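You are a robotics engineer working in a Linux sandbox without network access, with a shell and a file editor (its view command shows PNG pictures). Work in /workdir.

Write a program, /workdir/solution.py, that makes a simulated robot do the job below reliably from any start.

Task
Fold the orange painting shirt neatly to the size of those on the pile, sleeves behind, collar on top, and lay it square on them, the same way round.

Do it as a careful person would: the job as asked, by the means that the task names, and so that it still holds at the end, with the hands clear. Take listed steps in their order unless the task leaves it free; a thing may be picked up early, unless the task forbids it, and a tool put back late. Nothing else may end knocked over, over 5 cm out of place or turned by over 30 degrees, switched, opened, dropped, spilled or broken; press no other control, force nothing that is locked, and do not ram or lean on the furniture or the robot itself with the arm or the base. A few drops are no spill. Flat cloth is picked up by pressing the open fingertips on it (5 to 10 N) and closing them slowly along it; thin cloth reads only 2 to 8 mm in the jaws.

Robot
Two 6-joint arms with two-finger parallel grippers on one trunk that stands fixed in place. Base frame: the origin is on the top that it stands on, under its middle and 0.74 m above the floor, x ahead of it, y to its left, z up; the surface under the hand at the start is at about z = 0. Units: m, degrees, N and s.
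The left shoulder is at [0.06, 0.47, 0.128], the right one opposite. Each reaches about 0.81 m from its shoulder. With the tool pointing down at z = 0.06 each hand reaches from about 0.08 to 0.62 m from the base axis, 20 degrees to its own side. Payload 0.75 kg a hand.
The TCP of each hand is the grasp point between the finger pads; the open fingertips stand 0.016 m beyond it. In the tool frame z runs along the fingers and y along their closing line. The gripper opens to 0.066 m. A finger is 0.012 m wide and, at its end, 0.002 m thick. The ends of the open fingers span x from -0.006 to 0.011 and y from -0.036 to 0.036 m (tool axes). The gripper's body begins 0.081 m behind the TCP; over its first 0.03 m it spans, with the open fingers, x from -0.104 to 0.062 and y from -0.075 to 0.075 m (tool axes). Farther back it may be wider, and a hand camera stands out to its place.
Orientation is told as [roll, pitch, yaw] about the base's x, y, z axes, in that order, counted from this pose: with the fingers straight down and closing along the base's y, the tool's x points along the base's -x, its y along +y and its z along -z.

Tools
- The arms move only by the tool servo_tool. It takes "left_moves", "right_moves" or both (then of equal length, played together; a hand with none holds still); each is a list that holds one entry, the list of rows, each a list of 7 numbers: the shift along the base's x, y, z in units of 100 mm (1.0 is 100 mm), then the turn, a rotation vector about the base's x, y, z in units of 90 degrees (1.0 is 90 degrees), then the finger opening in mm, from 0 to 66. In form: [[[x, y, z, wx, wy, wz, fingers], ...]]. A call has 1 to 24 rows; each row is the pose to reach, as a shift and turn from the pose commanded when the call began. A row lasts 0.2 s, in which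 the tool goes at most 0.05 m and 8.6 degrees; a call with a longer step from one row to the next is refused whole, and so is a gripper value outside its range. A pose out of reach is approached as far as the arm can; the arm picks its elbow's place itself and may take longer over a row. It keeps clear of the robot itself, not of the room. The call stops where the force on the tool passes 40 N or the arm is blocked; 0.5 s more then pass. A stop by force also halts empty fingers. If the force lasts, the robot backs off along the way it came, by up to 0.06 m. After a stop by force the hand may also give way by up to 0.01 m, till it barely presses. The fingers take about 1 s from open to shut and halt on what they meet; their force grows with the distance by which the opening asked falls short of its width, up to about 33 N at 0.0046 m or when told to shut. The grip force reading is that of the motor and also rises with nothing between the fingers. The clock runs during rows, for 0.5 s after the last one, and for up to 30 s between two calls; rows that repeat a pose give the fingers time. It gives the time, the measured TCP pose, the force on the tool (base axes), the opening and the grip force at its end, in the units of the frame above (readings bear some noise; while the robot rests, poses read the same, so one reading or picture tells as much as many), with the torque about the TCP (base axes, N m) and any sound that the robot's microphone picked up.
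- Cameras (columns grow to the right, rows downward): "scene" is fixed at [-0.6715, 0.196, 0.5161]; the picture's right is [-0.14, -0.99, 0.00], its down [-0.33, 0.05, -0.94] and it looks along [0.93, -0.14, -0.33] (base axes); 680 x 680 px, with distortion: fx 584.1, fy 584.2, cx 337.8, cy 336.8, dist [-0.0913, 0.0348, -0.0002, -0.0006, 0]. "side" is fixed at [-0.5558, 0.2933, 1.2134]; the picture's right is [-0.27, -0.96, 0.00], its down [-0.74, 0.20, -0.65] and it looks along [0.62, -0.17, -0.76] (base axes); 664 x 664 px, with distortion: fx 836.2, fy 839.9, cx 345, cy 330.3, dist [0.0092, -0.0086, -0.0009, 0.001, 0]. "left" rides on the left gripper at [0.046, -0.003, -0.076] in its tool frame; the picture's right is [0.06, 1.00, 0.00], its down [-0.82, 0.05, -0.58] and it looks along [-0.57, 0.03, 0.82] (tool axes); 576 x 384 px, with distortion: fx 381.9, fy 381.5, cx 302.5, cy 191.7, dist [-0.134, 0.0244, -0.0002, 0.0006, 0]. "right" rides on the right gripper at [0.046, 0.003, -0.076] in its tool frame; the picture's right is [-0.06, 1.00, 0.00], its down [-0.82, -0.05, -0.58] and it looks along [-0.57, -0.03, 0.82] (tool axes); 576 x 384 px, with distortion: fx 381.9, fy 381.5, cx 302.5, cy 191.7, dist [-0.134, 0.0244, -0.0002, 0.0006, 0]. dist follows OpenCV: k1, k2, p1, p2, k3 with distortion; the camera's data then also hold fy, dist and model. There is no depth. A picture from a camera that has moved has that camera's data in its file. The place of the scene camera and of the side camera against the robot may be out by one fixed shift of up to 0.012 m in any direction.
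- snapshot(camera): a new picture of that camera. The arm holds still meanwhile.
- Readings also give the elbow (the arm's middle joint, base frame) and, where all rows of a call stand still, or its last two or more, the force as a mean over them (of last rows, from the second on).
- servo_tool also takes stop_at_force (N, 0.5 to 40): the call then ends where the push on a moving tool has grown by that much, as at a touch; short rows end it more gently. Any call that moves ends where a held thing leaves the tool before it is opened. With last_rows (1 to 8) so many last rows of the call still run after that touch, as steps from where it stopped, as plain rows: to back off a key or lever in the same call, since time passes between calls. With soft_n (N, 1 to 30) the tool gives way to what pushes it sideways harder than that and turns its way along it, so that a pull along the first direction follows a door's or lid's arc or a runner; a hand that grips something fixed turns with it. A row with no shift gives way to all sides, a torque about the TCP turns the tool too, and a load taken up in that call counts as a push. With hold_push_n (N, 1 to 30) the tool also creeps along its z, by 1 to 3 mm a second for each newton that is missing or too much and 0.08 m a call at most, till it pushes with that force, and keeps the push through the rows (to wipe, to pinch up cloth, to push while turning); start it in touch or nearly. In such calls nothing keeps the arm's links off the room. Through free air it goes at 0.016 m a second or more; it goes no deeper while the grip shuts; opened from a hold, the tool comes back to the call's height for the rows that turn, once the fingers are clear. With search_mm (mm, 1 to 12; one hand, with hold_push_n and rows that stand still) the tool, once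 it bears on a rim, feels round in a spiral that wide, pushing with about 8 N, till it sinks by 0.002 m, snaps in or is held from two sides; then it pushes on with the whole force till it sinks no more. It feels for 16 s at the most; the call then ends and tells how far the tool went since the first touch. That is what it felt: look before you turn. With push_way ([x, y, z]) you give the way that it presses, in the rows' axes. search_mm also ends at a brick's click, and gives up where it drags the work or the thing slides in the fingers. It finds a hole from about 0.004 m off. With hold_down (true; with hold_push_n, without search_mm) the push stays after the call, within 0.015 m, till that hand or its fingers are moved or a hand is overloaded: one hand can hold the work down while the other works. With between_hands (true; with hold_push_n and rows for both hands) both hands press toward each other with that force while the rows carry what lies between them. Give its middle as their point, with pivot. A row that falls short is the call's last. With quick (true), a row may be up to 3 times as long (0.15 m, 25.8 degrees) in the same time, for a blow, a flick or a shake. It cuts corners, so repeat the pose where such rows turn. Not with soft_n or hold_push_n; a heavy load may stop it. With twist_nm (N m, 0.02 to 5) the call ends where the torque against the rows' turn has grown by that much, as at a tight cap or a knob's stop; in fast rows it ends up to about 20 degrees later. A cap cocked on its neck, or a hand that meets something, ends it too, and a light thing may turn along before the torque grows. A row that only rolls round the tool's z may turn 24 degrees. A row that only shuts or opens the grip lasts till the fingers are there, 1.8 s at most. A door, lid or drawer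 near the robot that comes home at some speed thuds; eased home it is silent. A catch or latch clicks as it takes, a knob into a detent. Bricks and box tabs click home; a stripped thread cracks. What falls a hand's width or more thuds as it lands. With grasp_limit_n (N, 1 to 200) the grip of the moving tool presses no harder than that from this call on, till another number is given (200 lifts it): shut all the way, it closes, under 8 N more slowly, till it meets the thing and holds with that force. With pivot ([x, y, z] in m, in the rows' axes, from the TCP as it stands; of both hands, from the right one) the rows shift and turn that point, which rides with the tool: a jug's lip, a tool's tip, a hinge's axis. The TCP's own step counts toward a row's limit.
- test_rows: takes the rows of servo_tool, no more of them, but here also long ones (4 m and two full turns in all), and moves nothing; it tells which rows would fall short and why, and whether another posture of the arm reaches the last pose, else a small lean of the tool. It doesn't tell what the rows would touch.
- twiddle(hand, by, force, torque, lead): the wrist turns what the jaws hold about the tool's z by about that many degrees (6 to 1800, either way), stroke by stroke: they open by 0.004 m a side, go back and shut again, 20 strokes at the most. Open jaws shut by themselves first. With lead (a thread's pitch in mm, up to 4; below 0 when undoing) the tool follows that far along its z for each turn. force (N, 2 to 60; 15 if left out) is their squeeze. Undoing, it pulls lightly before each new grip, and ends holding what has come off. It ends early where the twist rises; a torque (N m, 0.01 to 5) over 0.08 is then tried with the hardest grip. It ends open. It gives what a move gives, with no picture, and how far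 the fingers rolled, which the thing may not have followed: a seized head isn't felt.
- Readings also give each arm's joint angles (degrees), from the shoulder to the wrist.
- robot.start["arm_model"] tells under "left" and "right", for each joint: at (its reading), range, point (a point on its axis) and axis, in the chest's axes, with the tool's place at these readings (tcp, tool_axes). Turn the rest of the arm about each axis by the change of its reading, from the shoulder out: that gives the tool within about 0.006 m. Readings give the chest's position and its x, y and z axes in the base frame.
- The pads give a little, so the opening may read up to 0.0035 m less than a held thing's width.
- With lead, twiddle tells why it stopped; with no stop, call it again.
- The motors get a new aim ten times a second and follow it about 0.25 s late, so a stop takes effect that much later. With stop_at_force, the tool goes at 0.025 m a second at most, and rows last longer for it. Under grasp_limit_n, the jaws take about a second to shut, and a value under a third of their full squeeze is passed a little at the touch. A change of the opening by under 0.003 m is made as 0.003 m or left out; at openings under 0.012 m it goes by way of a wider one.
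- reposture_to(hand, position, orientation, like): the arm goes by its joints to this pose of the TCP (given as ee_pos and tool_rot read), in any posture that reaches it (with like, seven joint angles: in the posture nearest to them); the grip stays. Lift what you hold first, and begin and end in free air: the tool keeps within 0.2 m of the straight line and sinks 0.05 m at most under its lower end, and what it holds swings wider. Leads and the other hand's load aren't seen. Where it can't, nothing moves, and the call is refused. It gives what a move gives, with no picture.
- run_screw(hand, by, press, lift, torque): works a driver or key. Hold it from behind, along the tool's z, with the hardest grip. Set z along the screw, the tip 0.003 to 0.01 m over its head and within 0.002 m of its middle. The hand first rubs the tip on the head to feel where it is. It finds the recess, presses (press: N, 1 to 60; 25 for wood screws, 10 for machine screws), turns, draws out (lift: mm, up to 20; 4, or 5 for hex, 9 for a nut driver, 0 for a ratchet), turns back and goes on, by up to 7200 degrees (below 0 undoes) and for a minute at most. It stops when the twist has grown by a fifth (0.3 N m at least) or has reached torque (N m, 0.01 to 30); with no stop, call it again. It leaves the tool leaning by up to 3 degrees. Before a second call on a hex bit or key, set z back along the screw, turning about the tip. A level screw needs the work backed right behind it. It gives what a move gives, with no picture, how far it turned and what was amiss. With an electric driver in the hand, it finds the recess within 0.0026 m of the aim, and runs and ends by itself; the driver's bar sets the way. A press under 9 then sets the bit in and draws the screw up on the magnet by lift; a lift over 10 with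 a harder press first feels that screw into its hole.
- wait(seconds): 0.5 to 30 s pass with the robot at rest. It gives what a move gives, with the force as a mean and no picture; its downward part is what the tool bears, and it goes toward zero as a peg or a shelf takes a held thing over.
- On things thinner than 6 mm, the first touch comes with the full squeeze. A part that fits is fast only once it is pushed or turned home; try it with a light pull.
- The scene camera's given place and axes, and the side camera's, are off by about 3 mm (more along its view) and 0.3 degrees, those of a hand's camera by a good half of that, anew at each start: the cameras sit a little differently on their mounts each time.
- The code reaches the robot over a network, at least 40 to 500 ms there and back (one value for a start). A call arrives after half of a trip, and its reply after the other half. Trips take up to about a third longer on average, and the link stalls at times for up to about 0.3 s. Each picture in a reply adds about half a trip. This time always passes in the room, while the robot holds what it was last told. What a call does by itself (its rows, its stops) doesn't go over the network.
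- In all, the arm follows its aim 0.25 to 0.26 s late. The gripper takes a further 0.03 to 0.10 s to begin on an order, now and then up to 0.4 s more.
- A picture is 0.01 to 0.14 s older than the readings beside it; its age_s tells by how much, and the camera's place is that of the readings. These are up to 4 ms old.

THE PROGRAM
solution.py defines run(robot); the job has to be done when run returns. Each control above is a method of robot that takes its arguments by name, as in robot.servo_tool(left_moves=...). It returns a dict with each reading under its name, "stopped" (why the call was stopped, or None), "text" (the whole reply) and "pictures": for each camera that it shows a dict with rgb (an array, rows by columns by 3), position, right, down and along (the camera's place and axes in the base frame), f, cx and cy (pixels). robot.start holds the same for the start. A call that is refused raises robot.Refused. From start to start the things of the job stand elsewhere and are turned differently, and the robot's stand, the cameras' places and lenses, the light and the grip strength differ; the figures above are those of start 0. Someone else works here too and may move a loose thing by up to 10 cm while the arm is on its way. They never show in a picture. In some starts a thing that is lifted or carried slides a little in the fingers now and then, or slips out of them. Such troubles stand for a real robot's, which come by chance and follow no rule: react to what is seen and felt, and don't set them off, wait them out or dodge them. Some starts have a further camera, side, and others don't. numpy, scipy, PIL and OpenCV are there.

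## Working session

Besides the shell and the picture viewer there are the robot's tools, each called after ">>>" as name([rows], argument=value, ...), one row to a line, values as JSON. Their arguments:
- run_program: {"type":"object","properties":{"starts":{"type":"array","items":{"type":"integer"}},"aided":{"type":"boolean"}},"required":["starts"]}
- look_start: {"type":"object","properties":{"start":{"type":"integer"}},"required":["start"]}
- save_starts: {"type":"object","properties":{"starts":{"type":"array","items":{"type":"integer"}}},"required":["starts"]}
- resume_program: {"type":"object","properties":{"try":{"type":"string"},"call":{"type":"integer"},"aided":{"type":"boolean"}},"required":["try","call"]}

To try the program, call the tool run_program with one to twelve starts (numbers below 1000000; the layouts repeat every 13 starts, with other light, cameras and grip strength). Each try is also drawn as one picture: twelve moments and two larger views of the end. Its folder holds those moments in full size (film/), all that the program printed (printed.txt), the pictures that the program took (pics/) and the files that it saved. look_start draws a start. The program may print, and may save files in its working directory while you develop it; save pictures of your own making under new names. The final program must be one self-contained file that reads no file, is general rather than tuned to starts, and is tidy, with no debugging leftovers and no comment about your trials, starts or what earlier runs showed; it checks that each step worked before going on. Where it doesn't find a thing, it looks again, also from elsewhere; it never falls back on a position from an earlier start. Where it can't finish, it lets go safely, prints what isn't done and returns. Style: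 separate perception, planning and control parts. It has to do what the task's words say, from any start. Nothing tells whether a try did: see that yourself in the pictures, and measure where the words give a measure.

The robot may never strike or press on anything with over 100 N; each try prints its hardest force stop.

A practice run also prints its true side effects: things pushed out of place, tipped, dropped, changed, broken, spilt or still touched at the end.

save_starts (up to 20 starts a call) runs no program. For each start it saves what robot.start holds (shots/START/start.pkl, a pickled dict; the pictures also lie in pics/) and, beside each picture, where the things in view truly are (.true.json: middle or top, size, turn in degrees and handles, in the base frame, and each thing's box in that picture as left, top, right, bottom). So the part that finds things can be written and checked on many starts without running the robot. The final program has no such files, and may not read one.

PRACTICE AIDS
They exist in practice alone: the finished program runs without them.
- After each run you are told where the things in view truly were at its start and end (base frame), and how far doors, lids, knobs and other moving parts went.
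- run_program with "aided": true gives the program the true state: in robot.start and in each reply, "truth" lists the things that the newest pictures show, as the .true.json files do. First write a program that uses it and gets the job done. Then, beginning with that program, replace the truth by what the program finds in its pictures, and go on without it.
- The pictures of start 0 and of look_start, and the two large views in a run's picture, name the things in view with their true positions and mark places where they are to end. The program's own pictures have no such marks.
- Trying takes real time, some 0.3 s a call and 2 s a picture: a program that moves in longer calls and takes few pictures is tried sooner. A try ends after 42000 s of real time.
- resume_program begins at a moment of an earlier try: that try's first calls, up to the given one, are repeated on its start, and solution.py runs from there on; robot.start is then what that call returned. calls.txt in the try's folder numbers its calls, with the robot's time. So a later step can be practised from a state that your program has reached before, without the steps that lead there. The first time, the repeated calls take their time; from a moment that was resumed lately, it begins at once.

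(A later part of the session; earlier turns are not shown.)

```bash
cd /workdir; cat src/14_shirt.py
```

```text
# ======================================================================================
# Perception: the shirt
# ======================================================================================

# The flat pattern: along from the middle of the hem toward the collar, and across.
HEM_CORNER, ARMPIT, CUFF_LOW, CUFF_TOP, SHOULDER_SEAM, COLLAR_TIP, NAPE = np.array(
    [[0, 0.155], [0.256, 0.157], [0.244, 0.197], [0.33, 0.251], [0.395, 0.136], [0.44, 0.052], [0.427, 0]])
HALF_PATTERN = np.array([HEM_CORNER, ARMPIT, CUFF_LOW, CUFF_TOP, SHOULDER_SEAM, [0.428, 0.064], COLLAR_TIP,
                         [0.429, 0.035]])
PATTERN = np.vstack([HALF_PATTERN, NAPE, HALF_PATTERN[::-1] * [1, -1]])
PATTERN_RIM = around(PATTERN, 0.02)
PATTERN_DEPTH = depth_inside(polygon_mask(PATTERN)) - CELL / 2
# The rounded edge of a fold lies this far inside the line about which the cloth is mirrored.
FOLD_LOSS = 0.006
# Freshly folded, the shirt is about this high, and its flower lies at this place of the pattern.
PACKET_HEIGHT, FLOWER = 0.036, np.array([0.27, 0])
# The neckline curves round this place, as seen from the flower.
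NECK_MIDDLE = np.array([0.165, 0])
# Its upper and lower halves are together this long; the rest goes into its round crease.
BOTH_HALVES = 0.403
# The hands that carry the collar over the strip see its hem from this far back.
HEM_VIEW = 0.115


class Sight:
    """The shirt's silhouette on a level plane, each cell from the camera that sees it best."""

    def __init__(self, bench, height):
        self.bench, self.height = bench, height
        self.views = []
        self.rgb = np.zeros(MAP_SHAPE + (3,), np.uint8)
        self.quality = np.zeros(MAP_SHAPE)
        self.ground = (bench.on_table(MAP_XY) > 0.004) & (bench.clearance(MAP_XY) > 0.004)
        self.cloth = self.depth = self.outline = self.petals = self.unknown = self.leeway = self.rim = None

    def add(self, view):
        points = at_height(MAP_XY, self.height)
        rgb = view.sample(points)
        robot = morph(~(is_orange(rgb) | is_blue(rgb)) & (rgb.max(-1) < 88), cv2.MORPH_OPEN, 3)
        clear = (view.sample(points, clear_of_fingers(view)) == 255) & ~morph(robot, cv2.MORPH_DILATE, 3)
        quality = (clear & ~self.bench.pile.shadow(view, self.height)) * unit(view.position - points)[..., 2]
        better = (quality > np.maximum(self.quality, 0.5)) & self.ground
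        self.rgb[better], self.quality[better] = rgb[better], quality[better]
        self.views.append(view)
        self.trace_cloth()

    def trace_cloth(self):
        blue = is_blue(self.rgb)
        parts = blobs(morph(morph(is_orange(self.rgb) | blue, cv2.MORPH_CLOSE, 2), cv2.MORPH_OPEN, 1), 150)
        parts = [part for part in parts if blue[part].mean() < 0.5]
        if parts:
            self.cloth = ndimage.binary_fill_holes(parts[0])
            self.depth, self.outline = depth_inside(self.cloth), outline(self.cloth)
            self.petals = morph(blue, cv2.MORPH_OPEN, 2) & polygon_mask(hull(self.outline))
            self.unknown = ((self.quality == 0) | (depth_inside(self.petals) > -0.042)) & ~self.cloth
            may_hide = self.depth > np.where(self.bench.on_table(MAP_XY) > 0.004, -0.025, -0.1)
            self.leeway = depth_inside(self.cloth | (self.unknown & may_hide))
            rim = self.outline[::3]
            known = read_map(depth_inside(self.unknown), rim) < -0.006
            self.rim = rim[known] if known.sum() > 10 else rim

    def gaps(self):
        """The cells that have still to be looked at."""
        wanted = (self.quality < 0.8) & self.ground & (self.bench.clearance(MAP_XY) > 0.02)
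        if self.cloth is not None:
            wanted &= (self.depth > -0.012) & ((self.depth < 0.02) | (self.quality == 0))
        return morph(wanted, cv2.MORPH_OPEN, 2)

    def share(self):
        """The silhouette's area against that of the flat shirt."""
        return 0.0 if self.cloth is None else self.cloth.sum() / (PATTERN_DEPTH > -CELL / 2).sum()

    def shows_print(self):
        return self.petals.sum() > 120

    def corners(self):
        """The points of the outline that stick out: their indices, and how sharp they are (0.5 if square)."""
        window = disc(14).astype(np.float32)
        filled = cv2.filter2D(self.cloth.astype(np.float32), -1, window / window.sum())
        sharpness = ndimage.gaussian_filter1d(1 - 2 * read_map(filled, self.outline), 1.5, mode="wrap")
        peaks = (sharpness == ndimage.maximum_filter1d(sharpness, 21, mode="wrap")) & (sharpness > 0.08)
        peaks[np.argmax(sharpness)] = True
        return np.nonzero(peaks)[0], sharpness[peaks]

    def ranked_corners(self, merit):
        """The corners, those first that are sharp, clear of the pile and of high merit (a function of their places)."""
        indices, sharpness = self.corners()
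        corners = self.outline[indices]
        return corners[np.argsort(2 * (self.bench.pile.distance(corners) < 0.035) - merit(corners) - 0.06 * sharpness)]

    def stitches(self):
        """For each point of the outline, how clearly (0 to 1) the dark line of a hem runs along it."""
        rim = ndimage.gaussian_filter1d(self.outline, 2, axis=0, mode="wrap")
        inward = across(unit(ndimage.gaussian_filter1d(self.outline, 3, axis=0, order=1, mode="wrap")))
        points = rim[:, None] + np.linspace(0.006, 0.022, 17)[:, None] * inward[:, None]
        shade = ndimage.gaussian_filter1d(read_map(np.log(self.rgb[..., 0] + 5.0), points), 3, axis=0, mode="wrap")
        groove = np.minimum(shade[:, :-8], shade[:, 8:]) - shade[:, 4:-4]
        return np.clip((groove.max(1) - 0.02) / 0.05, 0, 1)

    def grip_at(self, corner):
        """Where to pinch a corner: a frame just inside it that heads out of the cloth."""
        middle = MAP_XY[self.cloth & (norm(MAP_XY - corner) < 0.03)].mean(0)
        free = MAP_XY[self.depth > 0.004]
        free = free[(self.bench.on_table(free) > 0.026) & (norm(free) > MAST_BERTH + 0.005)]
        return Frame(free[np.argmin(norm(free - middle))], bearing(corner - middle))

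    def bite(self, point, outward, depth):
        """The place on a line through the point that lies so deep inside the cloth's edge; farther in where the
        fingers would have no room at the edge."""
        line = point + np.arange(0.025, -0.1, -0.001)[:, None] * outward
        fit = (read_map(self.depth, line + depth * outward) > 0) & (self.bench.on_table(line) > 0.014 + depth)
        fit &= norm(line + 0.01 * outward) > MAST_BERTH - 0.017 + depth
        return line[np.argmax(fit)] if fit.any() else point

    def corner_near(self, expected, outward):
        """The point of the silhouette that stands for a corner expected there."""
        return self.outline[np.argmax((self.outline - expected) @ outward - 0.5 * norm(self.outline - expected))]


class Lie:
    """How the shirt lies: the pattern's frame, its stretch and shear, and the lines (frames that head out of
    the cloth) about which parts of it are folded over."""

    def __init__(self, frame, folds=(), strain=(0, 0, 0)):
        self.frame, self.folds, self.strain = frame, list(folds), np.asarray(strain, float)
        self.warp = np.array([[1 + strain[0], 0], [strain[2], 1 + strain[1]]])

    def place(self, pattern_points):
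        """Where points of the pattern would lie without the folds."""
        return self.frame.to_table(np.asarray(pattern_points) @ self.warp)

    def in_pattern(self, xy):
        return self.frame.to_local(xy) @ np.linalg.inv(self.warp)

    def flat_depth(self, xy):
        return read_map(PATTERN_DEPTH, self.in_pattern(xy))

    def depth(self, xy):
        """How far points lie inside the silhouette that the shirt has if it lies so."""
        depth = np.max([self.flat_depth(xy)] + [self.flat_depth(fold.mirror(xy)) for fold in self.folds], 0)
        for fold in self.folds:
            depth = np.minimum(depth, -fold.beyond(xy) - FOLD_LOSS)
        return depth

    def lack(self, sight, pattern_points=PATTERN_RIM):
        """How far points of the pattern fall outside the cloth that is seen."""
        xy = self.place(pattern_points)
        for fold in self.folds:
            beyond = fold.beyond(xy)
            xy = xy - (beyond + np.maximum(np.abs(beyond), FOLD_LOSS))[..., None] * fold.ahead
        return np.maximum(-read_map(sight.leeway, xy), 0)

    def misfit(self, sight, stride=1):
        """The mean distance between the two silhouettes."""
        return sum(np.minimum(np.abs(misses), 0.03).mean(-1)
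                   for misses in (self.depth(sight.rim[::2 * stride]), self.lack(sight, PATTERN_RIM[::stride])))

    def refined(self, sight):
        """The lie near this one that fits the silhouette best; its folds keep close to their places in the cloth."""
        def creases(lie):
            return np.ravel([fold.beyond(lie.place([[0, 0], NAPE])) for fold in lie.folds])

        def varied(change):
            folds = [Frame(fold.to_table([shift, 0]), fold.angle + 4 * swing)
                     for fold, (shift, swing) in zip(self.folds, change[6:].reshape(-1, 2))]
            return Lie(Frame(self.frame.origin + change[:2], self.frame.angle + 4 * change[2]), folds, 4 * change[3:6])

        def residuals(change):
            lie = varied(change)
            misses = np.r_[lie.depth(sight.rim), lie.lack(sight)]
            return np.r_[misses / np.hypot(1, misses / 0.005) ** 0.7, [0.8, 0.8, 0.3] * lie.strain, 0.2 * change,
                         2 * (creases(lie) - creases(self))]

        start = np.r_[0, 0, 0, self.strain / 4, np.zeros(2 * len(self.folds))]
        return varied(least_squares(residuals, start, x_scale=0.01, max_nfev=30).x)


class Flank:
    """A guess at one side of the shirt: two corners of the outline as its hem corner and the top of its cuff.

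    sign tells on which side of the pattern it lies; the doubt is small if the cloth between and beside the corners
    is shaped and stitched as a side seam and a sleeve are.
    """

    def __init__(self, sight, stitches, hem, cuff, sign, hem_sharpness):
        def stray(anchor, pattern_anchor, *stations):
            line = np.concatenate([np.linspace(a, b, 8) for a, b in zip(stations, stations[1:])])
            points = Frame(anchor, angle + swings[:, None]).to_table((line - pattern_anchor) * [1, sign])
            return np.minimum(np.abs(read_map(sight.depth, points)), 0.03).mean(1)

        def stitched(index, first, last):
            return stitches.take(index + sign * np.arange(first, last), mode="wrap").mean()

        self.hem, self.cuff, self.sign = sight.outline[hem], sight.outline[cuff], sign
        chord, swings = (CUFF_TOP - HEM_CORNER) * [1, sign], np.radians(np.arange(-30, 31, 3))
        angle = bearing(self.cuff - self.hem) - bearing(chord)
        seam = stray(self.hem, HEM_CORNER, HEM_CORNER, ARMPIT - [0.04, 0]) + 0.01 * np.abs(swings)
        sleeve = (stray(self.cuff, CUFF_TOP, CUFF_TOP, CUFF_LOW, ARMPIT, ARMPIT - [0.04, 0])
                  + stray(self.cuff, CUFF_TOP, CUFF_TOP, SHOULDER_SEAM) + 0.02 * np.abs(swings))
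        self.body = Frame(self.hem, angle + swings[np.argmin(seam)])
        self.sleeve = Frame(self.cuff, angle + swings[np.argmin(sleeve)])
        self.doubt = (seam.min() + sleeve.min() + 0.15 * abs(norm(self.cuff - self.hem) - 0.335)
                      + 0.01 * (1 - stitched(cuff, 3, 33)) + 0.006 * stitched(cuff, -50, -5)
                      + 0.009 * stitched(hem, -90, -5) + 0.02 * max(0.4 - hem_sharpness, 0))


def find_flanks(sight):
    """All guesses at a side of the shirt, the likeliest first."""
    stitches, corners = sight.stitches(), list(zip(*sight.corners()))
    return sorted((Flank(sight, stitches, hem, cuff, sign, sharpness)
                   for (hem, sharpness), (cuff, _), sign in itertools.product(corners, corners, (1, -1))
                   if 0.24 < norm(sight.outline[hem] - sight.outline[cuff]) < 0.39), key=lambda flank: flank.doubt)


def fit_flat(sight):
    """The flat lie that explains the silhouette best."""
    angles = np.radians(np.arange(0, 360, 5))
    origins = Frame(MAP_XY[sight.cloth].mean(0), angles).to_table([-0.22, 0])
    misfits = Lie(Frame(origins[:, None], angles[:, None])).misfit(sight)
    return min((Lie(Frame(origins[i], angles[i])).refined(sight) for i in np.argsort(misfits)[:4]),
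               key=lambda lie: lie.misfit(sight))


def is_flat(sight, lie, ease=0.0):
    """Whether the shirt's body lies as the pattern does, whatever the sleeves do; ease (m) widens the limits."""
    lanes, lack = np.abs(PATTERN_RIM[:, 1]), lie.lack(sight)
    body, excess = lack[lanes < ARMPIT[1] + 0.003], np.maximum(-lie.depth(sight.rim), 0)
    return (body.mean() + excess.mean() < 0.004 + ease / 2 and max(body.max(), excess.max()) < 0.03 + 2 * ease
            and lack[lanes < (0.075 if lie.folds else 0.11)].max() < 0.015 + ease
            and np.abs(lie.strain).max() < 0.07 and lie.strain[:2].sum() > -0.065 - 5 * ease)


class Oblong:
    """The box round a silhouette with two straight sides. Its frame lies at its rear end and heads along its middle
    to the tips of the collar; the bulge tells how far anything sticks out at its sides or rear."""

    def __init__(self, sight, angle):
        self.sight, self.frame = sight, Frame(MAP_XY[sight.cloth].mean(0), angle)
        for _ in range(3):
            along = self.frame.beyond(sight.outline)
            stations = np.linspace(along.min() + 0.02, along.max() - 0.055, 61)
            apart = sight.bench.pile.distance(self.places(stations[:, None], np.linspace(-0.1, 0.1, 7))).min(1)
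            stations = stations[apart >= min(0.025, np.percentile(apart, 75))]
            right, left = self.limits(stations, 1)
            self.width = np.median(left - right)
            plain = np.argsort(np.abs(left - right - self.width))[:3 * len(stations) // 4]
            slope, offset = np.polyfit(stations[plain], (left + right)[plain] / 2, 1)
            self.frame = Frame(self.frame.to_table([0, offset]), self.frame.angle + np.arctan(slope))
        lanes = np.linspace(0.02, 0.08, 31) * [[1], [-1]]
        rear = np.percentile(self.limits(lanes[:, -10:])[0], 30)
        self.frame = Frame(self.frame.to_table([rear, 0]), self.frame.angle)
        front = self.limits(lanes)[1]
        self.tips = np.column_stack([front.max(1), lanes[[0, 1], front.argmax(1)]])
        self.length, self.collar_lane = self.tips.mean(0)
        local = self.frame.to_local(sight.outline)
        self.bulge = max(np.abs(local[:, 1]).max() - self.width / 2, -local[:, 0].min())

    def limits(self, offsets, axis=0):
        """Where the cloth begins and ends on lines that run along an axis of the frame, at these offsets from it."""
        steps = np.arange(-0.3, 0.5, 0.001)
        local = np.stack(np.broadcast_arrays(steps, np.asarray(offsets)[..., None]), -1)
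        inside = read_map(self.sight.depth, self.frame.to_table(np.roll(local, axis, -1))) > 0
        return steps[inside.argmax(-1)], steps[::-1][inside[..., ::-1].argmax(-1)]

    def lanes(self, station, inset):
        """Two offsets from the middle that lie so far inside the cloth's sides at a station."""
        return np.array(self.limits(station, 1)) + [inset, -inset]

    def places(self, stations, lanes):
        return self.frame.to_table(np.stack(np.broadcast_arrays(stations, lanes), -1))

    def corners(self):
        return box([0, -self.width / 2], [self.length, self.width / 2])


def find_hem(views, pile, expected):
    """The frame of a strip that lies about as expected, from pictures of its hem end; None if that is not clear."""
    xy = expected.to_table(lattice([-0.08, -0.17], [HEM_VIEW - 0.045, 0.17], CELL))
    cloth = np.any([is_orange(view.sample(at_height(xy, 0.008))) for view in views], 0) & (pile.distance(xy) > 0.01)
    cloth = morph(cloth, cv2.MORPH_OPEN, 2)
    lanes = np.nonzero(cloth[:-10].any(0))[0]
    if len(lanes) < 40:
        return None
    ends = expected.to_local(xy[cloth.argmax(0)[lanes], lanes])
    ends = ends[np.abs(ends[:, 0] - np.median(ends[:, 0])) < 0.025][6:-6]
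    if len(ends) < 25:
        return None
    hem = Frame(expected.to_table(ends.mean(0)), expected.angle - np.arctan(np.polyfit(*ends.T[::-1], 1)[0]))
    local = hem.to_local(xy[cloth])
    right, left = np.percentile(local[local[:, 0] < 0.03, 1], [1, 99])
    if abs(left - right - pile.width + 0.02) > 0.04 or abs(hem.angle - expected.angle) > 0.45:
        return None
    middle = hem.to_table([-CELL / 2, (left + right) / 2])
    swing = -expected.to_local(middle)[1] / pile.length
    return Frame(middle, (hem.angle + expected.angle + swing) / 2)


def neck_seam(view, chest, height):
    """How clearly the dark seam shows that runs round the front of the collar."""
    rays = np.arange(0.035, 0.095, 0.001)[:, None] * heading(np.radians(np.arange(100, 261)))[:, None]
    shade = np.log(view.sample(at_height(chest.to_table(NECK_MIDDLE + rays), height))[..., 0] + 5.0)
    shade = cv2.GaussianBlur(shade, (0, 0), 0.6, sigmaY=1.5)
    grooves = np.clip(np.minimum(shade[:, :-6], shade[:, 6:]) - shade[:, 3:-3], -0.03, 0.1)
    best = grooves[0]
    for row in grooves[1:]:
        best = row + ndimage.grey_dilation(best, structure=[-0.04, 0, -0.04])
    return best.max() / len(grooves)


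def neck_shadow(view, chest, height):
    """How much darker than the chest the back of the collar is, as it gets when it rolls under."""
    local = lattice([0.07, -0.06], [0.175, 0.06], 0.001)
    rgb = view.sample(at_height(chest.to_table(local), height))
    shade, cloth = cv2.GaussianBlur(np.log(rgb[..., 1] + 5.0), (0, 0), 1.5), morph(is_orange(rgb), cv2.MORPH_ERODE, 2)
    front, back = cloth & (local[..., 0] < 0.11), cloth & (local[..., 0] > 0.135) & (np.abs(local[..., 1]) < 0.04)
    return np.median(shade[front]) - np.percentile(shade[back], 15) if min(front.sum(), back.sum()) > 20 else 0.0


def ripple(view, chest, height):
    """How uneven the chest is (1 at a low ridge), by its shading and by how far the flower is out of shape."""
    local = lattice([-0.034, -0.07], [0.14, 0.07], 0.001)
    rgb = view.sample(at_height(chest.to_table(local), height))
    shade, orange, petals = np.log(rgb[..., 1] + 5.0), is_orange(rgb), is_blue(rgb)[:69, 36:105]
    plain, waves = (local[..., 0] > -0.02) & (norm(local - NECK_MIDDLE) > 0.075), []
    for colour in (orange, ~orange & (rgb.min(-1) > 0.75 * rgb.max(-1))):
        mask = morph(colour, cv2.MORPH_ERODE, 3) & plain
        fine, coarse = (np.divide(*[ndimage.gaussian_filter(layer * mask, width, mode="constant")[mask]
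                                    for layer in (shade, 1.0)]) for width in (2, 12))
        waves.append(fine - coarse)
    return max(np.concatenate(waves).std() / 0.033, (petals ^ np.rot90(petals)).mean() / 0.16)


class Packet(Oblong):
    """The folded shirt, made from a strip that had its collar in a certain lane.

    The skew tells how far its upper half lies to the left of the lower one, the stray how far its collar ends from
    where the chest says it should. Where the gap to the pile is too small to see the collar's tips, the chest stands
    in for them. Its handles are the places of its sides, right and left, at which a pinch takes the hem along.
    """

    def __init__(self, sight, chest, view, strip_lane):
        super().__init__(sight, chest.angle)
        self.chest, self.strip_lane = chest, strip_lane
        self.seam, self.shadow = (measure(view, chest, PACKET_HEIGHT / 2) for measure in (neck_seam, neck_shadow))
        self.ripple = ripple(view, chest, PACKET_HEIGHT)
        neckline = chest.to_table(np.vstack([COLLAR_TIP * [[1, 1], [1, -1]], NAPE]) - FLOWER)
        self.gap = sight.bench.pile.distance(neckline).min()
        expected = self.frame.to_local(neckline[:2])
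        if self.gap < 0.02:
            self.tips, self.length = expected, expected[:, 0].mean()
        self.collar_lane = (self.tips[:, 1].mean() + expected[:, 1].mean()) / 2
        strays = np.abs(self.tips - expected)[:, 0]
        self.stray = max(strays.mean(), strays.max() - 0.008, -read_map(sight.leeway, neckline[2]))
        self.skew = 2 * (self.collar_lane + strip_lane)
        station = min(BOTH_HALVES - self.length - 0.022, self.length - 0.068, 0.145)
        self.handles = np.array([[station, lane] for lane in self.limits(station, 1)])

    def is_sound(self, pile, ease):
        """Whether it is neat, apart from how its halves lie on each other."""
        return (-0.021 - ease < self.width - pile.width < 0.021 + ease + abs(self.skew) / 4
                and self.bulge < 0.012 + ease and self.stray < 0.03
                and abs(self.frame.to_local(self.chest.origin)[1]) < 0.017 + 2 * ease)

    def is_square(self, pile, ease):
        """Whether its upper half lies true, smooth and to length on the lower one."""
        return (-0.013 - ease < self.length - pile.length < 0.007 + ease and abs(self.skew) < 0.026 + 2 * ease
                and abs(self.collar_lane) < 0.016 + ease and self.stray < 0.018 + ease
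                and self.ripple < 1.5 + 100 * ease)

    def collar_kept(self, view, chest, floor):
        """How well (1 if fully) the collar still shows now that the packet lies on a floor of this height."""
        seam, shadow = (measure(view, chest, floor + PACKET_HEIGHT / 2) for measure in (neck_seam, neck_shadow))
        return seam / max(self.seam, 0.005) - (shadow - self.shadow)

    def follow(self, chest):
        """Take the packet to lie where its chest is seen now."""
        self.frame = Frame(chest.to_table(self.chest.to_local(self.frame.origin)),
                           self.frame.angle + chest.angle - self.chest.angle)
        self.chest = chest


def overhang(view, pile):
    """How far cloth reaches beyond the pile's edges."""
    cloth = morph(is_orange(view.sample(at_height(MAP_XY, pile.height + PACKET_HEIGHT / 2))), cv2.MORPH_OPEN, 1)
    return pile.distance(outline(blobs(cloth, 1)[0])).max()
```

```bash
cd /workdir; cat src/27_folds.py; cat dev/meas.py; cat dev/t52.py; cat dev/ld.py
```

```text
# ======================================================================================
# Planning: folding the shirt and stacking it
# ======================================================================================

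WIPE = 0.03
CORNER_INSET = 0.024
# The sides of the folded shirt are pinched this much farther in than a single layer.
PACKET_BITE = 0.016
# How far from its shoulder a hand can pinch with its fingers upright, lay cloth down and carry it.
PINCH_REACH, LAY_REACH, CARRY_REACH = 0.62, 0.77, 0.775
# The lower half slides on by this much while the upper one is laid on it.
HEM_SLIDE = 0.022
# The hands tip the folded shirt up by this angle as they carry it, so that its collar does not droop and roll under.
NOSE_UP = 0.7
# The folder's hand tips over farther than the stacker's, which the two make up for by aiming off so in the carry.
CARRY_BIAS = np.array([[0.0025, -0.005], [-0.0025, -0.005]])
# On the pile, the shirt is smoothed at these distances from its rear end, by strokes of this length.
SMOOTHING_STATIONS, SMOOTHING_STROKE = (0.06, 0.14), 0.024
# The shoulders are pinched this far beside the middle of the collar.
SHOULDER_LANE = 0.068


def side_fold(lie, sign, width):
    """The line about which one side is folded in. The strip tapers, so that its hem end hides under the chest, and
    allows for the collar being drawn away from the robot by the side that is folded last."""
    ends = lie.place((np.array([[0, -0.0085], [0.42, -0.0045]]) + [0, width / 2 + FOLD_LOSS]) * [1, sign])
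    ends[1, 0] += 0.003
    return Frame(ends.mean(0), bearing(ends[1] - ends[0]) + sign * np.pi / 2)


def plan_side_fold(bench, room, sight, bite, lie, sign, fold):
    """Both hands carry a sleeve and a hem corner over a fold line, low enough to leave the rest of the cloth lying."""
    grips = np.array([sight.bite(grip, fold.ahead, bite) for grip in side_grips(sight, lie, sign)])
    reach, landing = fold.beyond(grips) - [0.004, 0.001], np.array([0.018, 0.014])
    arc = ((0, 0, 0, 3), (0.5, 0.5, 0.014, 1), (1, 0.8, 0.012, 1), (1.5, 0.5, landing + 0.004, 1), (2, 0, landing, 3))
    waypoints = [waypoint(at_height(grips - (travel * reach)[:, None] * fold.ahead, rise * reach + lift),
                          fold.angle + np.pi / 2, firmness) for travel, rise, lift, firmness in arc]
    outcome = np.where(fold.beyond(lie.place(PATTERN))[:, None] > 0, fold.origin, lie.place(PATTERN))
    return Move(room, [bench.folder, bench.stacker], waypoints, outcome, fold.ahead, wipe=-WIPE * fold.ahead)


def plan_lengthwise(room, frame, stages, outward, wipe, outcome, **manner):
    """Both hands pinch an end of the cloth side by side and go through stages: their two places in the frame, a shift
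    along it and a height."""
    firmness = np.r_[3, np.ones(len(stages) - 2), 3]
    waypoints = [waypoint(at_height(frame.to_table(places + [shift, 0]), height), frame.angle + np.pi / 2, firm)
                 for (places, shift, height), firm in zip(stages, firmness)]
    toe = 0.2 + 3 * max(0.13 - np.ptp(stages[0][0][:, 1]), 0)
    return cheapest(lambda *hands: Move(room, hands, waypoints, frame.to_table(outcome), outward * frame.ahead,
                                        wipe=wipe * frame.ahead, tilts=(toe, 0), **manner),
                    (HANDS, HANDS[::-1]), lambda move: 16 * (1 + move.axes_at(move.pinch)[:, 2, 2]).sum())


def stations_within(hand, strip, lanes, reach):
    """The stations of the strip at which a hand has one of the lanes within this reach."""
    stations = np.arange(-0.4, 0.7, 0.002)
    spans = norm(strip.places(stations[:, None], lanes) - SHOULDER[hand][:2]).min(1)
    return stations[spans <= max(reach, spans.min())]


def shoulder_grips(oblong, depth):
    """Where to pinch the shoulders beside the collar, and how far the collar's tips reach beyond that."""
    lanes = oblong.collar_lane + SHOULDER_LANE * np.array([1, -1])
    edges = np.maximum(oblong.limits(lanes)[1], oblong.tips[:, 0] - 0.016)
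    grips = np.column_stack([edges - depth, lanes])
    return grips, oblong.length - grips[:, 0].mean()


def closing_stages(pile, places, lead, hem):
    """The stages that bring the collar, which leads the hands so far, over a hem at that station and lay it down."""
    end = hem - HEM_SLIDE - (2 * (pile.length - 0.002) - BOTH_HALVES - lead)
    return [(places, hem + HEM_VIEW, 0.128), (places, end + 0.07, 0.118), (places, end, 0.02)]


def plan_towing(bench, room, strip, bite):
    """Draw the strip by its hem, over the pile if need be, until both hands can reach its collar. It is let go
    high enough for the leaning grippers to stay off the pile."""
    lanes = strip.lanes(0.02, CORNER_INSET)
    grips = np.column_stack([strip.limits(lanes)[0] + bite, lanes])
    tow = np.clip(strip.length - 0.008 - stations_within(bench.stacker, strip, lanes, PINCH_REACH).max(),
                  0.05, -stations_within(bench.folder, strip, lanes, LAY_REACH).min())

    def plan(landing):
        stages = [(grips, 0, 0), (grips, 0.01, 0.08), (grips, 0.03 - tow, 0.09), (grips, -tow, landing)]
        return plan_lengthwise(room, strip.frame, stages, -1, -0.02, strip.corners() - [tow, 0])

    lowest = bench.pile.height + 0.026 if bench.pile.distance(strip.places(-tow, lanes)).min() < 0.06 else LOW
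    move = plan(lowest)
    lack = 0.03 - room.gap_to_pile(move.tracks)
    return plan(lowest + lack) if lack > 0 else move


def plan_half_fold(bench, room, strip, bite):
    """Draw the strip off the pile by its shoulders, then fold them over its hem, which brings the chest on top."""
    grips, lead = shoulder_grips(strip, 1.5 * bite - 0.005)
    abreast, lanes = grips - [grips[:, 0].mean(), 0], grips[:, 1]
    stations = np.arange(-0.1, strip.length, 0.002)
    crowded = bench.pile.distance(strip.places(stations[:, None], np.linspace(-0.07, 0.07, 5))).min(1) < 0.03
    clear, trail = stations[crowded].max(initial=stations[0]) + 0.105, BOTH_HALVES - 0.032 - lead

    def plan(reach):
        farthest = stations_within(bench.stacker, strip, lanes, reach).max()
        # Lifting the shoulders higher draws the strip on as well, where the reach runs out.
        gain = np.clip(clear + trail - farthest, 0, 0.055)
        turn_back, height = min(clear + trail - gain, farthest), 0.12 + 1.4 * gain
        hem = turn_back + gain - trail
        stages = [(grips, 0, 0), (grips, 0.044, 0.06), *[(abreast, turn_back, height)] * 2,
                  *closing_stages(bench.pile, abreast * [-1, 1], lead, hem)]
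        outcome = box([hem - 0.085, -strip.width / 2], [hem + 0.15, strip.width / 2])
        return plan_lengthwise(room, strip.frame, stages, 1, -WIPE, outcome, opening=bite + 0.021,
                               hem=Frame(strip.places(hem, 0), strip.frame.angle))

    return first_possible(plan, zip(CARRY_REACH - np.arange(0, 0.08, 0.02)), 4)


def can_refold(packet):
    """Whether the fingers can take the folded shirt's shoulders without its hem or the pile."""
    return packet.gap > 0.008 and 2 * packet.length - BOTH_HALVES > 0.04


def plan_refolding(bench, room, packet, bite):
    """Peel the upper half of the folded shirt back by its shoulders and lay it down again, true and to length."""
    hem = Frame(packet.places(BOTH_HALVES - packet.length, -packet.skew / 2), packet.frame.angle + np.pi)
    grips, lead = shoulder_grips(packet, bite + 0.01)
    grips = hem.to_local(packet.frame.to_table(grips))
    abreast = np.outer(packet.strip_lane + SHOULDER_LANE * np.array([-1, 1]), [0, 1])
    stages = [(grips, 0, 0), (grips, 0.085, 0.118), *closing_stages(bench.pile, abreast, lead, 0)]
    outcome = hem.to_local(packet.frame.to_table(packet.corners()))
    return plan_lengthwise(room, hem, stages, -1, -WIPE, outcome, opening=bite + 0.024, hem=hem)


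def place_on_pile(pile, packet):
    """The frame in which the folded shirt lies square on the pile."""
    return Frame(pile.frame.to_table([(pile.length - packet.length) / 2 - pile.tail, 0]), pile.frame.angle)


def sides_of_hands(bench, frame):
    """On which side of a frame on the pile (1 for its left) the folder works, and on which the stacker."""
    return np.sign(bench.side * frame.ahead[0]) * np.array([1, -1])


def plan_carrying(bench, room, packet, bite):
    """Both hands take the folded shirt by its sides and lay it on the pile, rear end first. They end by sinking
    straight down, so that the drooping collar is not pushed along."""
    source, target = packet.frame, place_on_pile(bench.pile, packet)
    signs = sides_of_hands(bench, target)
    held = packet.handles[(signs > 0).astype(int)] - np.outer(signs, [0, bite + PACKET_BITE]) - [2 * (bite - BITE), 0]
    grips, ends = source.to_table(held), target.to_table(held + CARRY_BIAS * [1, signs[0]])
    curve = held[0, 0] * np.array([[1.15, 1.25], [0.96, 0.94], [0.47, 0.7], [0.23, 0.5], [0.07, 0.31], [0, 0.125]])
    laying = np.array([at_height(ends - lag * target.ahead, bench.pile.height + rise) for lag, rise in curve])
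    before, after = wrap(bearing(np.array([grips[0] - grips[1], ends[0] - ends[1]])) - bench.side * np.pi / 2)
    waypoints = lift_and_lay(at_height(grips, 0.004), source.angle, after - before, laying, 0.5,
                             ((0.05, 0.4), (0.15, 0.9), (0.45, 1), (0.75, 1)))

    def plan(opening, wipe, toe, shift, pitch):
        tilts = [[(toe, pitch - NOSE_UP)] * 2, [(0.4 + shift, pitch), (0.4 - shift, pitch)]]
        return Move(room, [bench.folder, bench.stacker], waypoints, target.to_table(packet.corners()),
                    np.outer(signs, across(source.ahead)), opening, parting=0.026, tilts=tilts,
                    wipe=wipe * np.outer(signs, across(target.ahead)), thickness=0.0055)

    def flaw(move):
        turned = turn_between(move.axes_at(move.pinch), move.axes_at(move.release - 1))
        return ((turned + [0, NOSE_UP, 0]) ** 2 @ [0.5, 4, 10]).sum()

    def best_tilted(opening, wipe):
        options = itertools.product([opening], [wipe], (0.4, 0.2), (0, 0.3), (0.55, 0.35, 0.15))
        return cheapest(plan, options, flaw)

    return first_possible(best_tilted, ((0.06, 0.02), (0.06, 0.01), (0.046, 0.01), (0.046, 0)), 4)


class Smoothing:
    """Joint tracks that set the open fingers of both hands down side by side on the stacked shirt, so far from its
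    rear end, and lift them off again where they have stroked it toward its sides."""

    def __init__(self, bench, room, station, lane, toe):
        def vertical(places, rises):
            return trace([waypoint(at_height(places, pile.height + 0.02 + rise), pile.frame.angle + np.pi / 2, 3)
                          for rise in rises])

        pile, self.hands, self.opening = bench.pile, [bench.folder, bench.stacker], 56.0
        middle = pile.frame.to_table([station - pile.tail, 0])
        outward = np.outer(sides_of_hands(bench, pile.frame), across(pile.frame.ahead))
        self.starts = middle + min(lane + SMOOTHING_STROKE, 0.08) * outward
        landing, lifting = vertical(middle + lane * outward, (HOVER, 0)), vertical(self.starts, (0, HOVER))
        self.rows, self.pinch = np.concatenate([landing, lifting]), len(landing) - 1
        strokes = {hand: Stroke(hand, self.rows[:, i], self.opening, len(self.rows) - 1, -toe * outward[i])
                   for i, hand in enumerate(self.hands)}
        self.tracks, self.cost = plan_strokes(strokes, room)
        self.cost += 30 * lane + 100 * max(0.028 - gap_between_arms(self.tracks["left"], self.tracks["right"]).min(), 0)


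def plan_smoothing(bench, room, station):
    """Smooth the stacked shirt from as near its middle as the hands have room for."""
    return cheapest(lambda lane, toe: Smoothing(bench, room, station, lane, toe),
                    itertools.product((0.04, 0.05, 0.06), (0.25, 0.45)), lambda move: 0)


import sys,glob,pickle,json,re,os
from ld import *
def views_of(run,k):
    S=pickle.load(open(f'/workdir/shots/{k}/start.pkl','rb')); mount={}
    for h in HANDS:
        ax=Rotation.from_euler('xyz',S[h+'_tool_rot'],degrees=True).as_matrix()@TOOL_DOWN
        q=joints_for(h,np.array(S[h+'_ee_pos']),ax)[0]; mount[h]=View(S['pictures'][h],h,q).mount
    fs=sorted(glob.glob(f'/workdir/runs/{run:03d}_start{k}/pics/*.png'),key=lambda f:int(os.path.basename(f).split('_')[0]))
    fs=[f for f in fs if not os.path.basename(f).startswith('000')]
    def load(f):
        h=f.split('_')[-1][:-4]; p=json.load(open(f[:-3]+'json')); p['rgb']=cv2.imread(f)[...,::-1]
        A=np.column_stack([p['right'],p['down'],p['along']]); u,_,vt=np.linalg.svd(A@mount[h][1].T); ax=u@vt
        v=View(p,h,joints_for(h,np.array(p['position'])-ax@mount[h][0],ax)[0]); v.no=int(os.path.basename(f).split('_')[0]); return v
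    return fs,load
def calibrated(run,k,pile0):
    fs,load=views_of(run,k); c=f'/tmp/cal_{run}_{k}.pkl'
    if not os.path.exists(c):
        V=[load(f) for f in fs[2:24]]; bal={h:WhiteBalance() for h in HANDS}
        for v in V: bal[v.hand].apply(v)
        fl=next(x for x in (find_flower(v,.036,pile0) for v in V) if x is not None)
        e,fl,ag=fit_joint_errors(V,at_height(fl,.036)); pickle.dump((e,fl,{h:b.casts for h,b in bal.items()},len(ag)),open(c,'wb'))
    e,fl,casts,n=pickle.load(open(c,'rb'))
    def get(f):
        v=load(f); v.correct(e[v.hand]); b=WhiteBalance(); b.casts=list(casts[v.hand]); b.apply(v); return v
    return fs,get,fl,n
def report(run,E):
    ims=[]
    for k,(p0,y0,p1,y1,nape) in E.items():
        fs,get,fl,n=calibrated(run,k,np.array(p0)); 
        def fr(p,y):
            a=np.radians(y+90); return Frame(np.array(p),a)
        F0,F=fr(p0,y0),fr(p1,y1)
        # the flower's place on the true pile anchors the calibration
        off=F0.to_local(fl[:2])-FL
        v=get(fs[-1]); loc=lattice([-.16,-.16],[.16,.16],.0005); shift=F0.turned(off)
        rgb=v.sample(at_height(F.to_table(loc)+shift,fl[2]+.018))
        m=ndimage.binary_fill_holes(blobs(morph(is_orange(rgb)|is_blue(rgb)|(norm(loc-[-.055,0])<.04),cv2.MORPH_OPEN,2),1)[0])
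        white=(rgb.min(-1)>.7*rgb.max(-1))
        m=polygon(m); P=loc[m]
        lo,hi=P.min(0),P.max(0); N=F.to_local(np.array(nape))
        rows=np.abs(loc[:,0,0])<.085; cols=np.abs(loc[0,:,1])<.075
        def edges(mm,ax): return np.array([[ax[r].min(),ax[r].max()] for r in mm])
        ey=edges(m[rows],loc[0,:,1]); ex=edges(m[:,cols].T,loc[:,0,0]); my=np.median(ey,0); mx=np.median(ex,0)
        rect=cv2.minAreaRect(np.float32(P*1e3)); fill=m.sum()*.25/(rect[1][0]*rect[1][1])
        ch=find_chest(v,fl[2]+.03,F.origin); ang=np.degrees(wrap(ch.angle-F.angle)) if ch else np.nan
        r=lambda a:np.round(np.array(a)*1e3).astype(int).tolist()
        print(k,k%13,'cal',n,r(off),'size',r(hi-lo),'beyond rear,right,front,left',r(np.r_[-lo-H,hi-H]),'median edges',r([-mx[0]-H[0],-my[0]-H[1],mx[1]-H[0],my[1]-H[1]]),'nape',r(N),f'chest turn {ang:.0f} box turn {wrap(rect[2],90):.0f} fill {fill:.2f} ripple {ripple(v,ch,fl[2]+.036):.2f}')
        a=rgb[...,::-1].copy(); px=lambda p:np.int32((np.asarray(p)+.16)[...,::-1]/.0005)
        cv2.polylines(a,[px(box(-H,H))],True,(0,255,0),1); cv2.polylines(a,[px(box(-H-.015,H+.015))],True,(255,0,0),1); cv2.circle(a,tuple(px(N).tolist()),5,(0,255,255),-1)
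        ims.append(np.ascontiguousarray(a[::-1,::-1]))
    cv2.imwrite('/workdir/v/a.png',mont(ims,4,480,[str(k) for k in E]))
def polygon(m):
    """close the bay that the white print leaves at the rear"""
    h=np.zeros(m.shape,np.uint8); cv2.fillPoly(h,[cv2.convexHull(np.argwhere(m)[:,::-1].astype(np.int32))],1)
    rear=np.arange(len(m))[:,None]<330; mid=np.abs(np.arange(m.shape[1])-320)<150
    return m|((h>0)&rear&mid)
H=np.array([.1145,.0945]); FL=np.array([-.0655,0])
E29={110:([.219,.263],93,[.219,.258],93,[.11,.27]),111:([.192,-.236],-80,[.191,-.233],-81,[.299,-.204]),112:([.283,-.279],-80,[.283,-.279],-80,[.389,-.247]),
113:([.279,-.297],-108,[.279,-.296],-107,[.384,-.318]),114:([.213,-.253],-62,[.212,-.25],-63,[.308,-.2]),115:([.154,.21],77,[.154,.21],77,[.053,.23]),
116:([.099,.221],119,[.099,.214],111,[-.004,.184]),117:([.241,-.158],-83,[.243,-.166],-97,[.353,-.14]),118:([.136,-.265],-100,[.136,-.265],-100,[.237,-.262]),
119:([.21,.249],77,[.209,.247],77,[.106,.248]),120:([.29,-.299],-64,[.289,-.298],-65,[.394,-.242]),121:([.28,-.243],-118,[.28,-.241],-117,[.385,-.276])}
if __name__=='__main__': report(29,E29)
from meas import *
for k in map(int,sys.argv[1:]):
    p0,y0,p1,y1,nape=E29[k]; fs,get,fl,n=calibrated(29,k,np.array(p0)); F0=Frame(np.array(p0),np.radians(y0+90)); out=[]
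    for f in fs[20:]:
        v=get(f)
        if unit(v.position-fl)[2]<.9: continue
        c=find_chest(v,fl[2],fl[:2])
        if c and norm(c.origin-fl[:2])<.05: out.append(f"{v.no}{v.hand[0]}:{(F0.turned(np.eye(2))@(c.origin-fl[:2])*1e3).round().astype(int).tolist()}{np.degrees(wrap(c.angle-F0.angle)):+.0f}".replace(' ',''))
    print(k,'true turn',y1-y0,' '.join(out))
import sys,glob,pickle,os
sys.path.insert(0,'/workdir/dev')
from lib import *
from mont import mont
def ldv(f):
    d=pickle.load(open(f,'rb')); v=View.__new__(View); v.__dict__.update(d); v.rgb=cv2.imdecode(d['rgb'],1); return v
def vw(run,k,n): return ldv(glob.glob(f'/workdir/runs/{run:03d}_start{k}/d/v{n:03d}_*.pkl')[0])
def patch(v,c,ang,w,h,z=.004,s=.001):
    """picture up = heading ang"""
    i,j=np.indices((int(h/s),int(w/s))); u=heading(ang)
    P=np.asarray(c)[:2]+((h/2-i*s)[...,None])*u+((w/2-j*s)[...,None])*across(u)
    return v.sample(at_height(P,z))[...,::-1].copy()
def grid(a,step=50):
    a=a.copy(); a[::step,::3]=(0,255,255); a[::3,::step]=(0,255,255); return a
def sight_of(run,k,n):
    nos,h,b=pickle.load(open(f'/workdir/runs/{run:03d}_start{k}/d/look{n:03d}.pkl','rb'))
    s=Sight(unpack_bench(b),h)
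    for i in nos: s.add(vw(run,k,i))
    return s
def looks(run):
    import re
    return sorted((int(re.search(r'start(\d+)',f).group(1)),int(re.search(r'look(\d+)',f).group(1))) for f in glob.glob(f'/workdir/runs/{run:03d}_start*/d/look*.pkl'))
def cached(run):
    """(k,n,sight,truth) for all looks"""
    import zlib
    out=[]; os.makedirs('/tmp/c',exist_ok=True)
    for k,n in looks(run):
        f=f'/tmp/c/{run}_{k}_{n}.z'
        if not os.path.exists(f):
            s=sight_of(run,k,n); t=next((t for t in s.views[-1].truth or [] if 'painting' in t['name']),None)
            open(f,'wb').write(zlib.compress(pickle.dumps((s.rgb,s.quality.astype(np.float16),s.height,pack_bench(s.bench),t)),1))
        rgb,q,h,b,t=pickle.loads(zlib.decompress(open(f,'rb').read()))
        s=Sight(unpack_bench(b),h); s.rgb=rgb; s.quality=q.astype(float); s.trace_cloth()
        yield k,n,s,t
```

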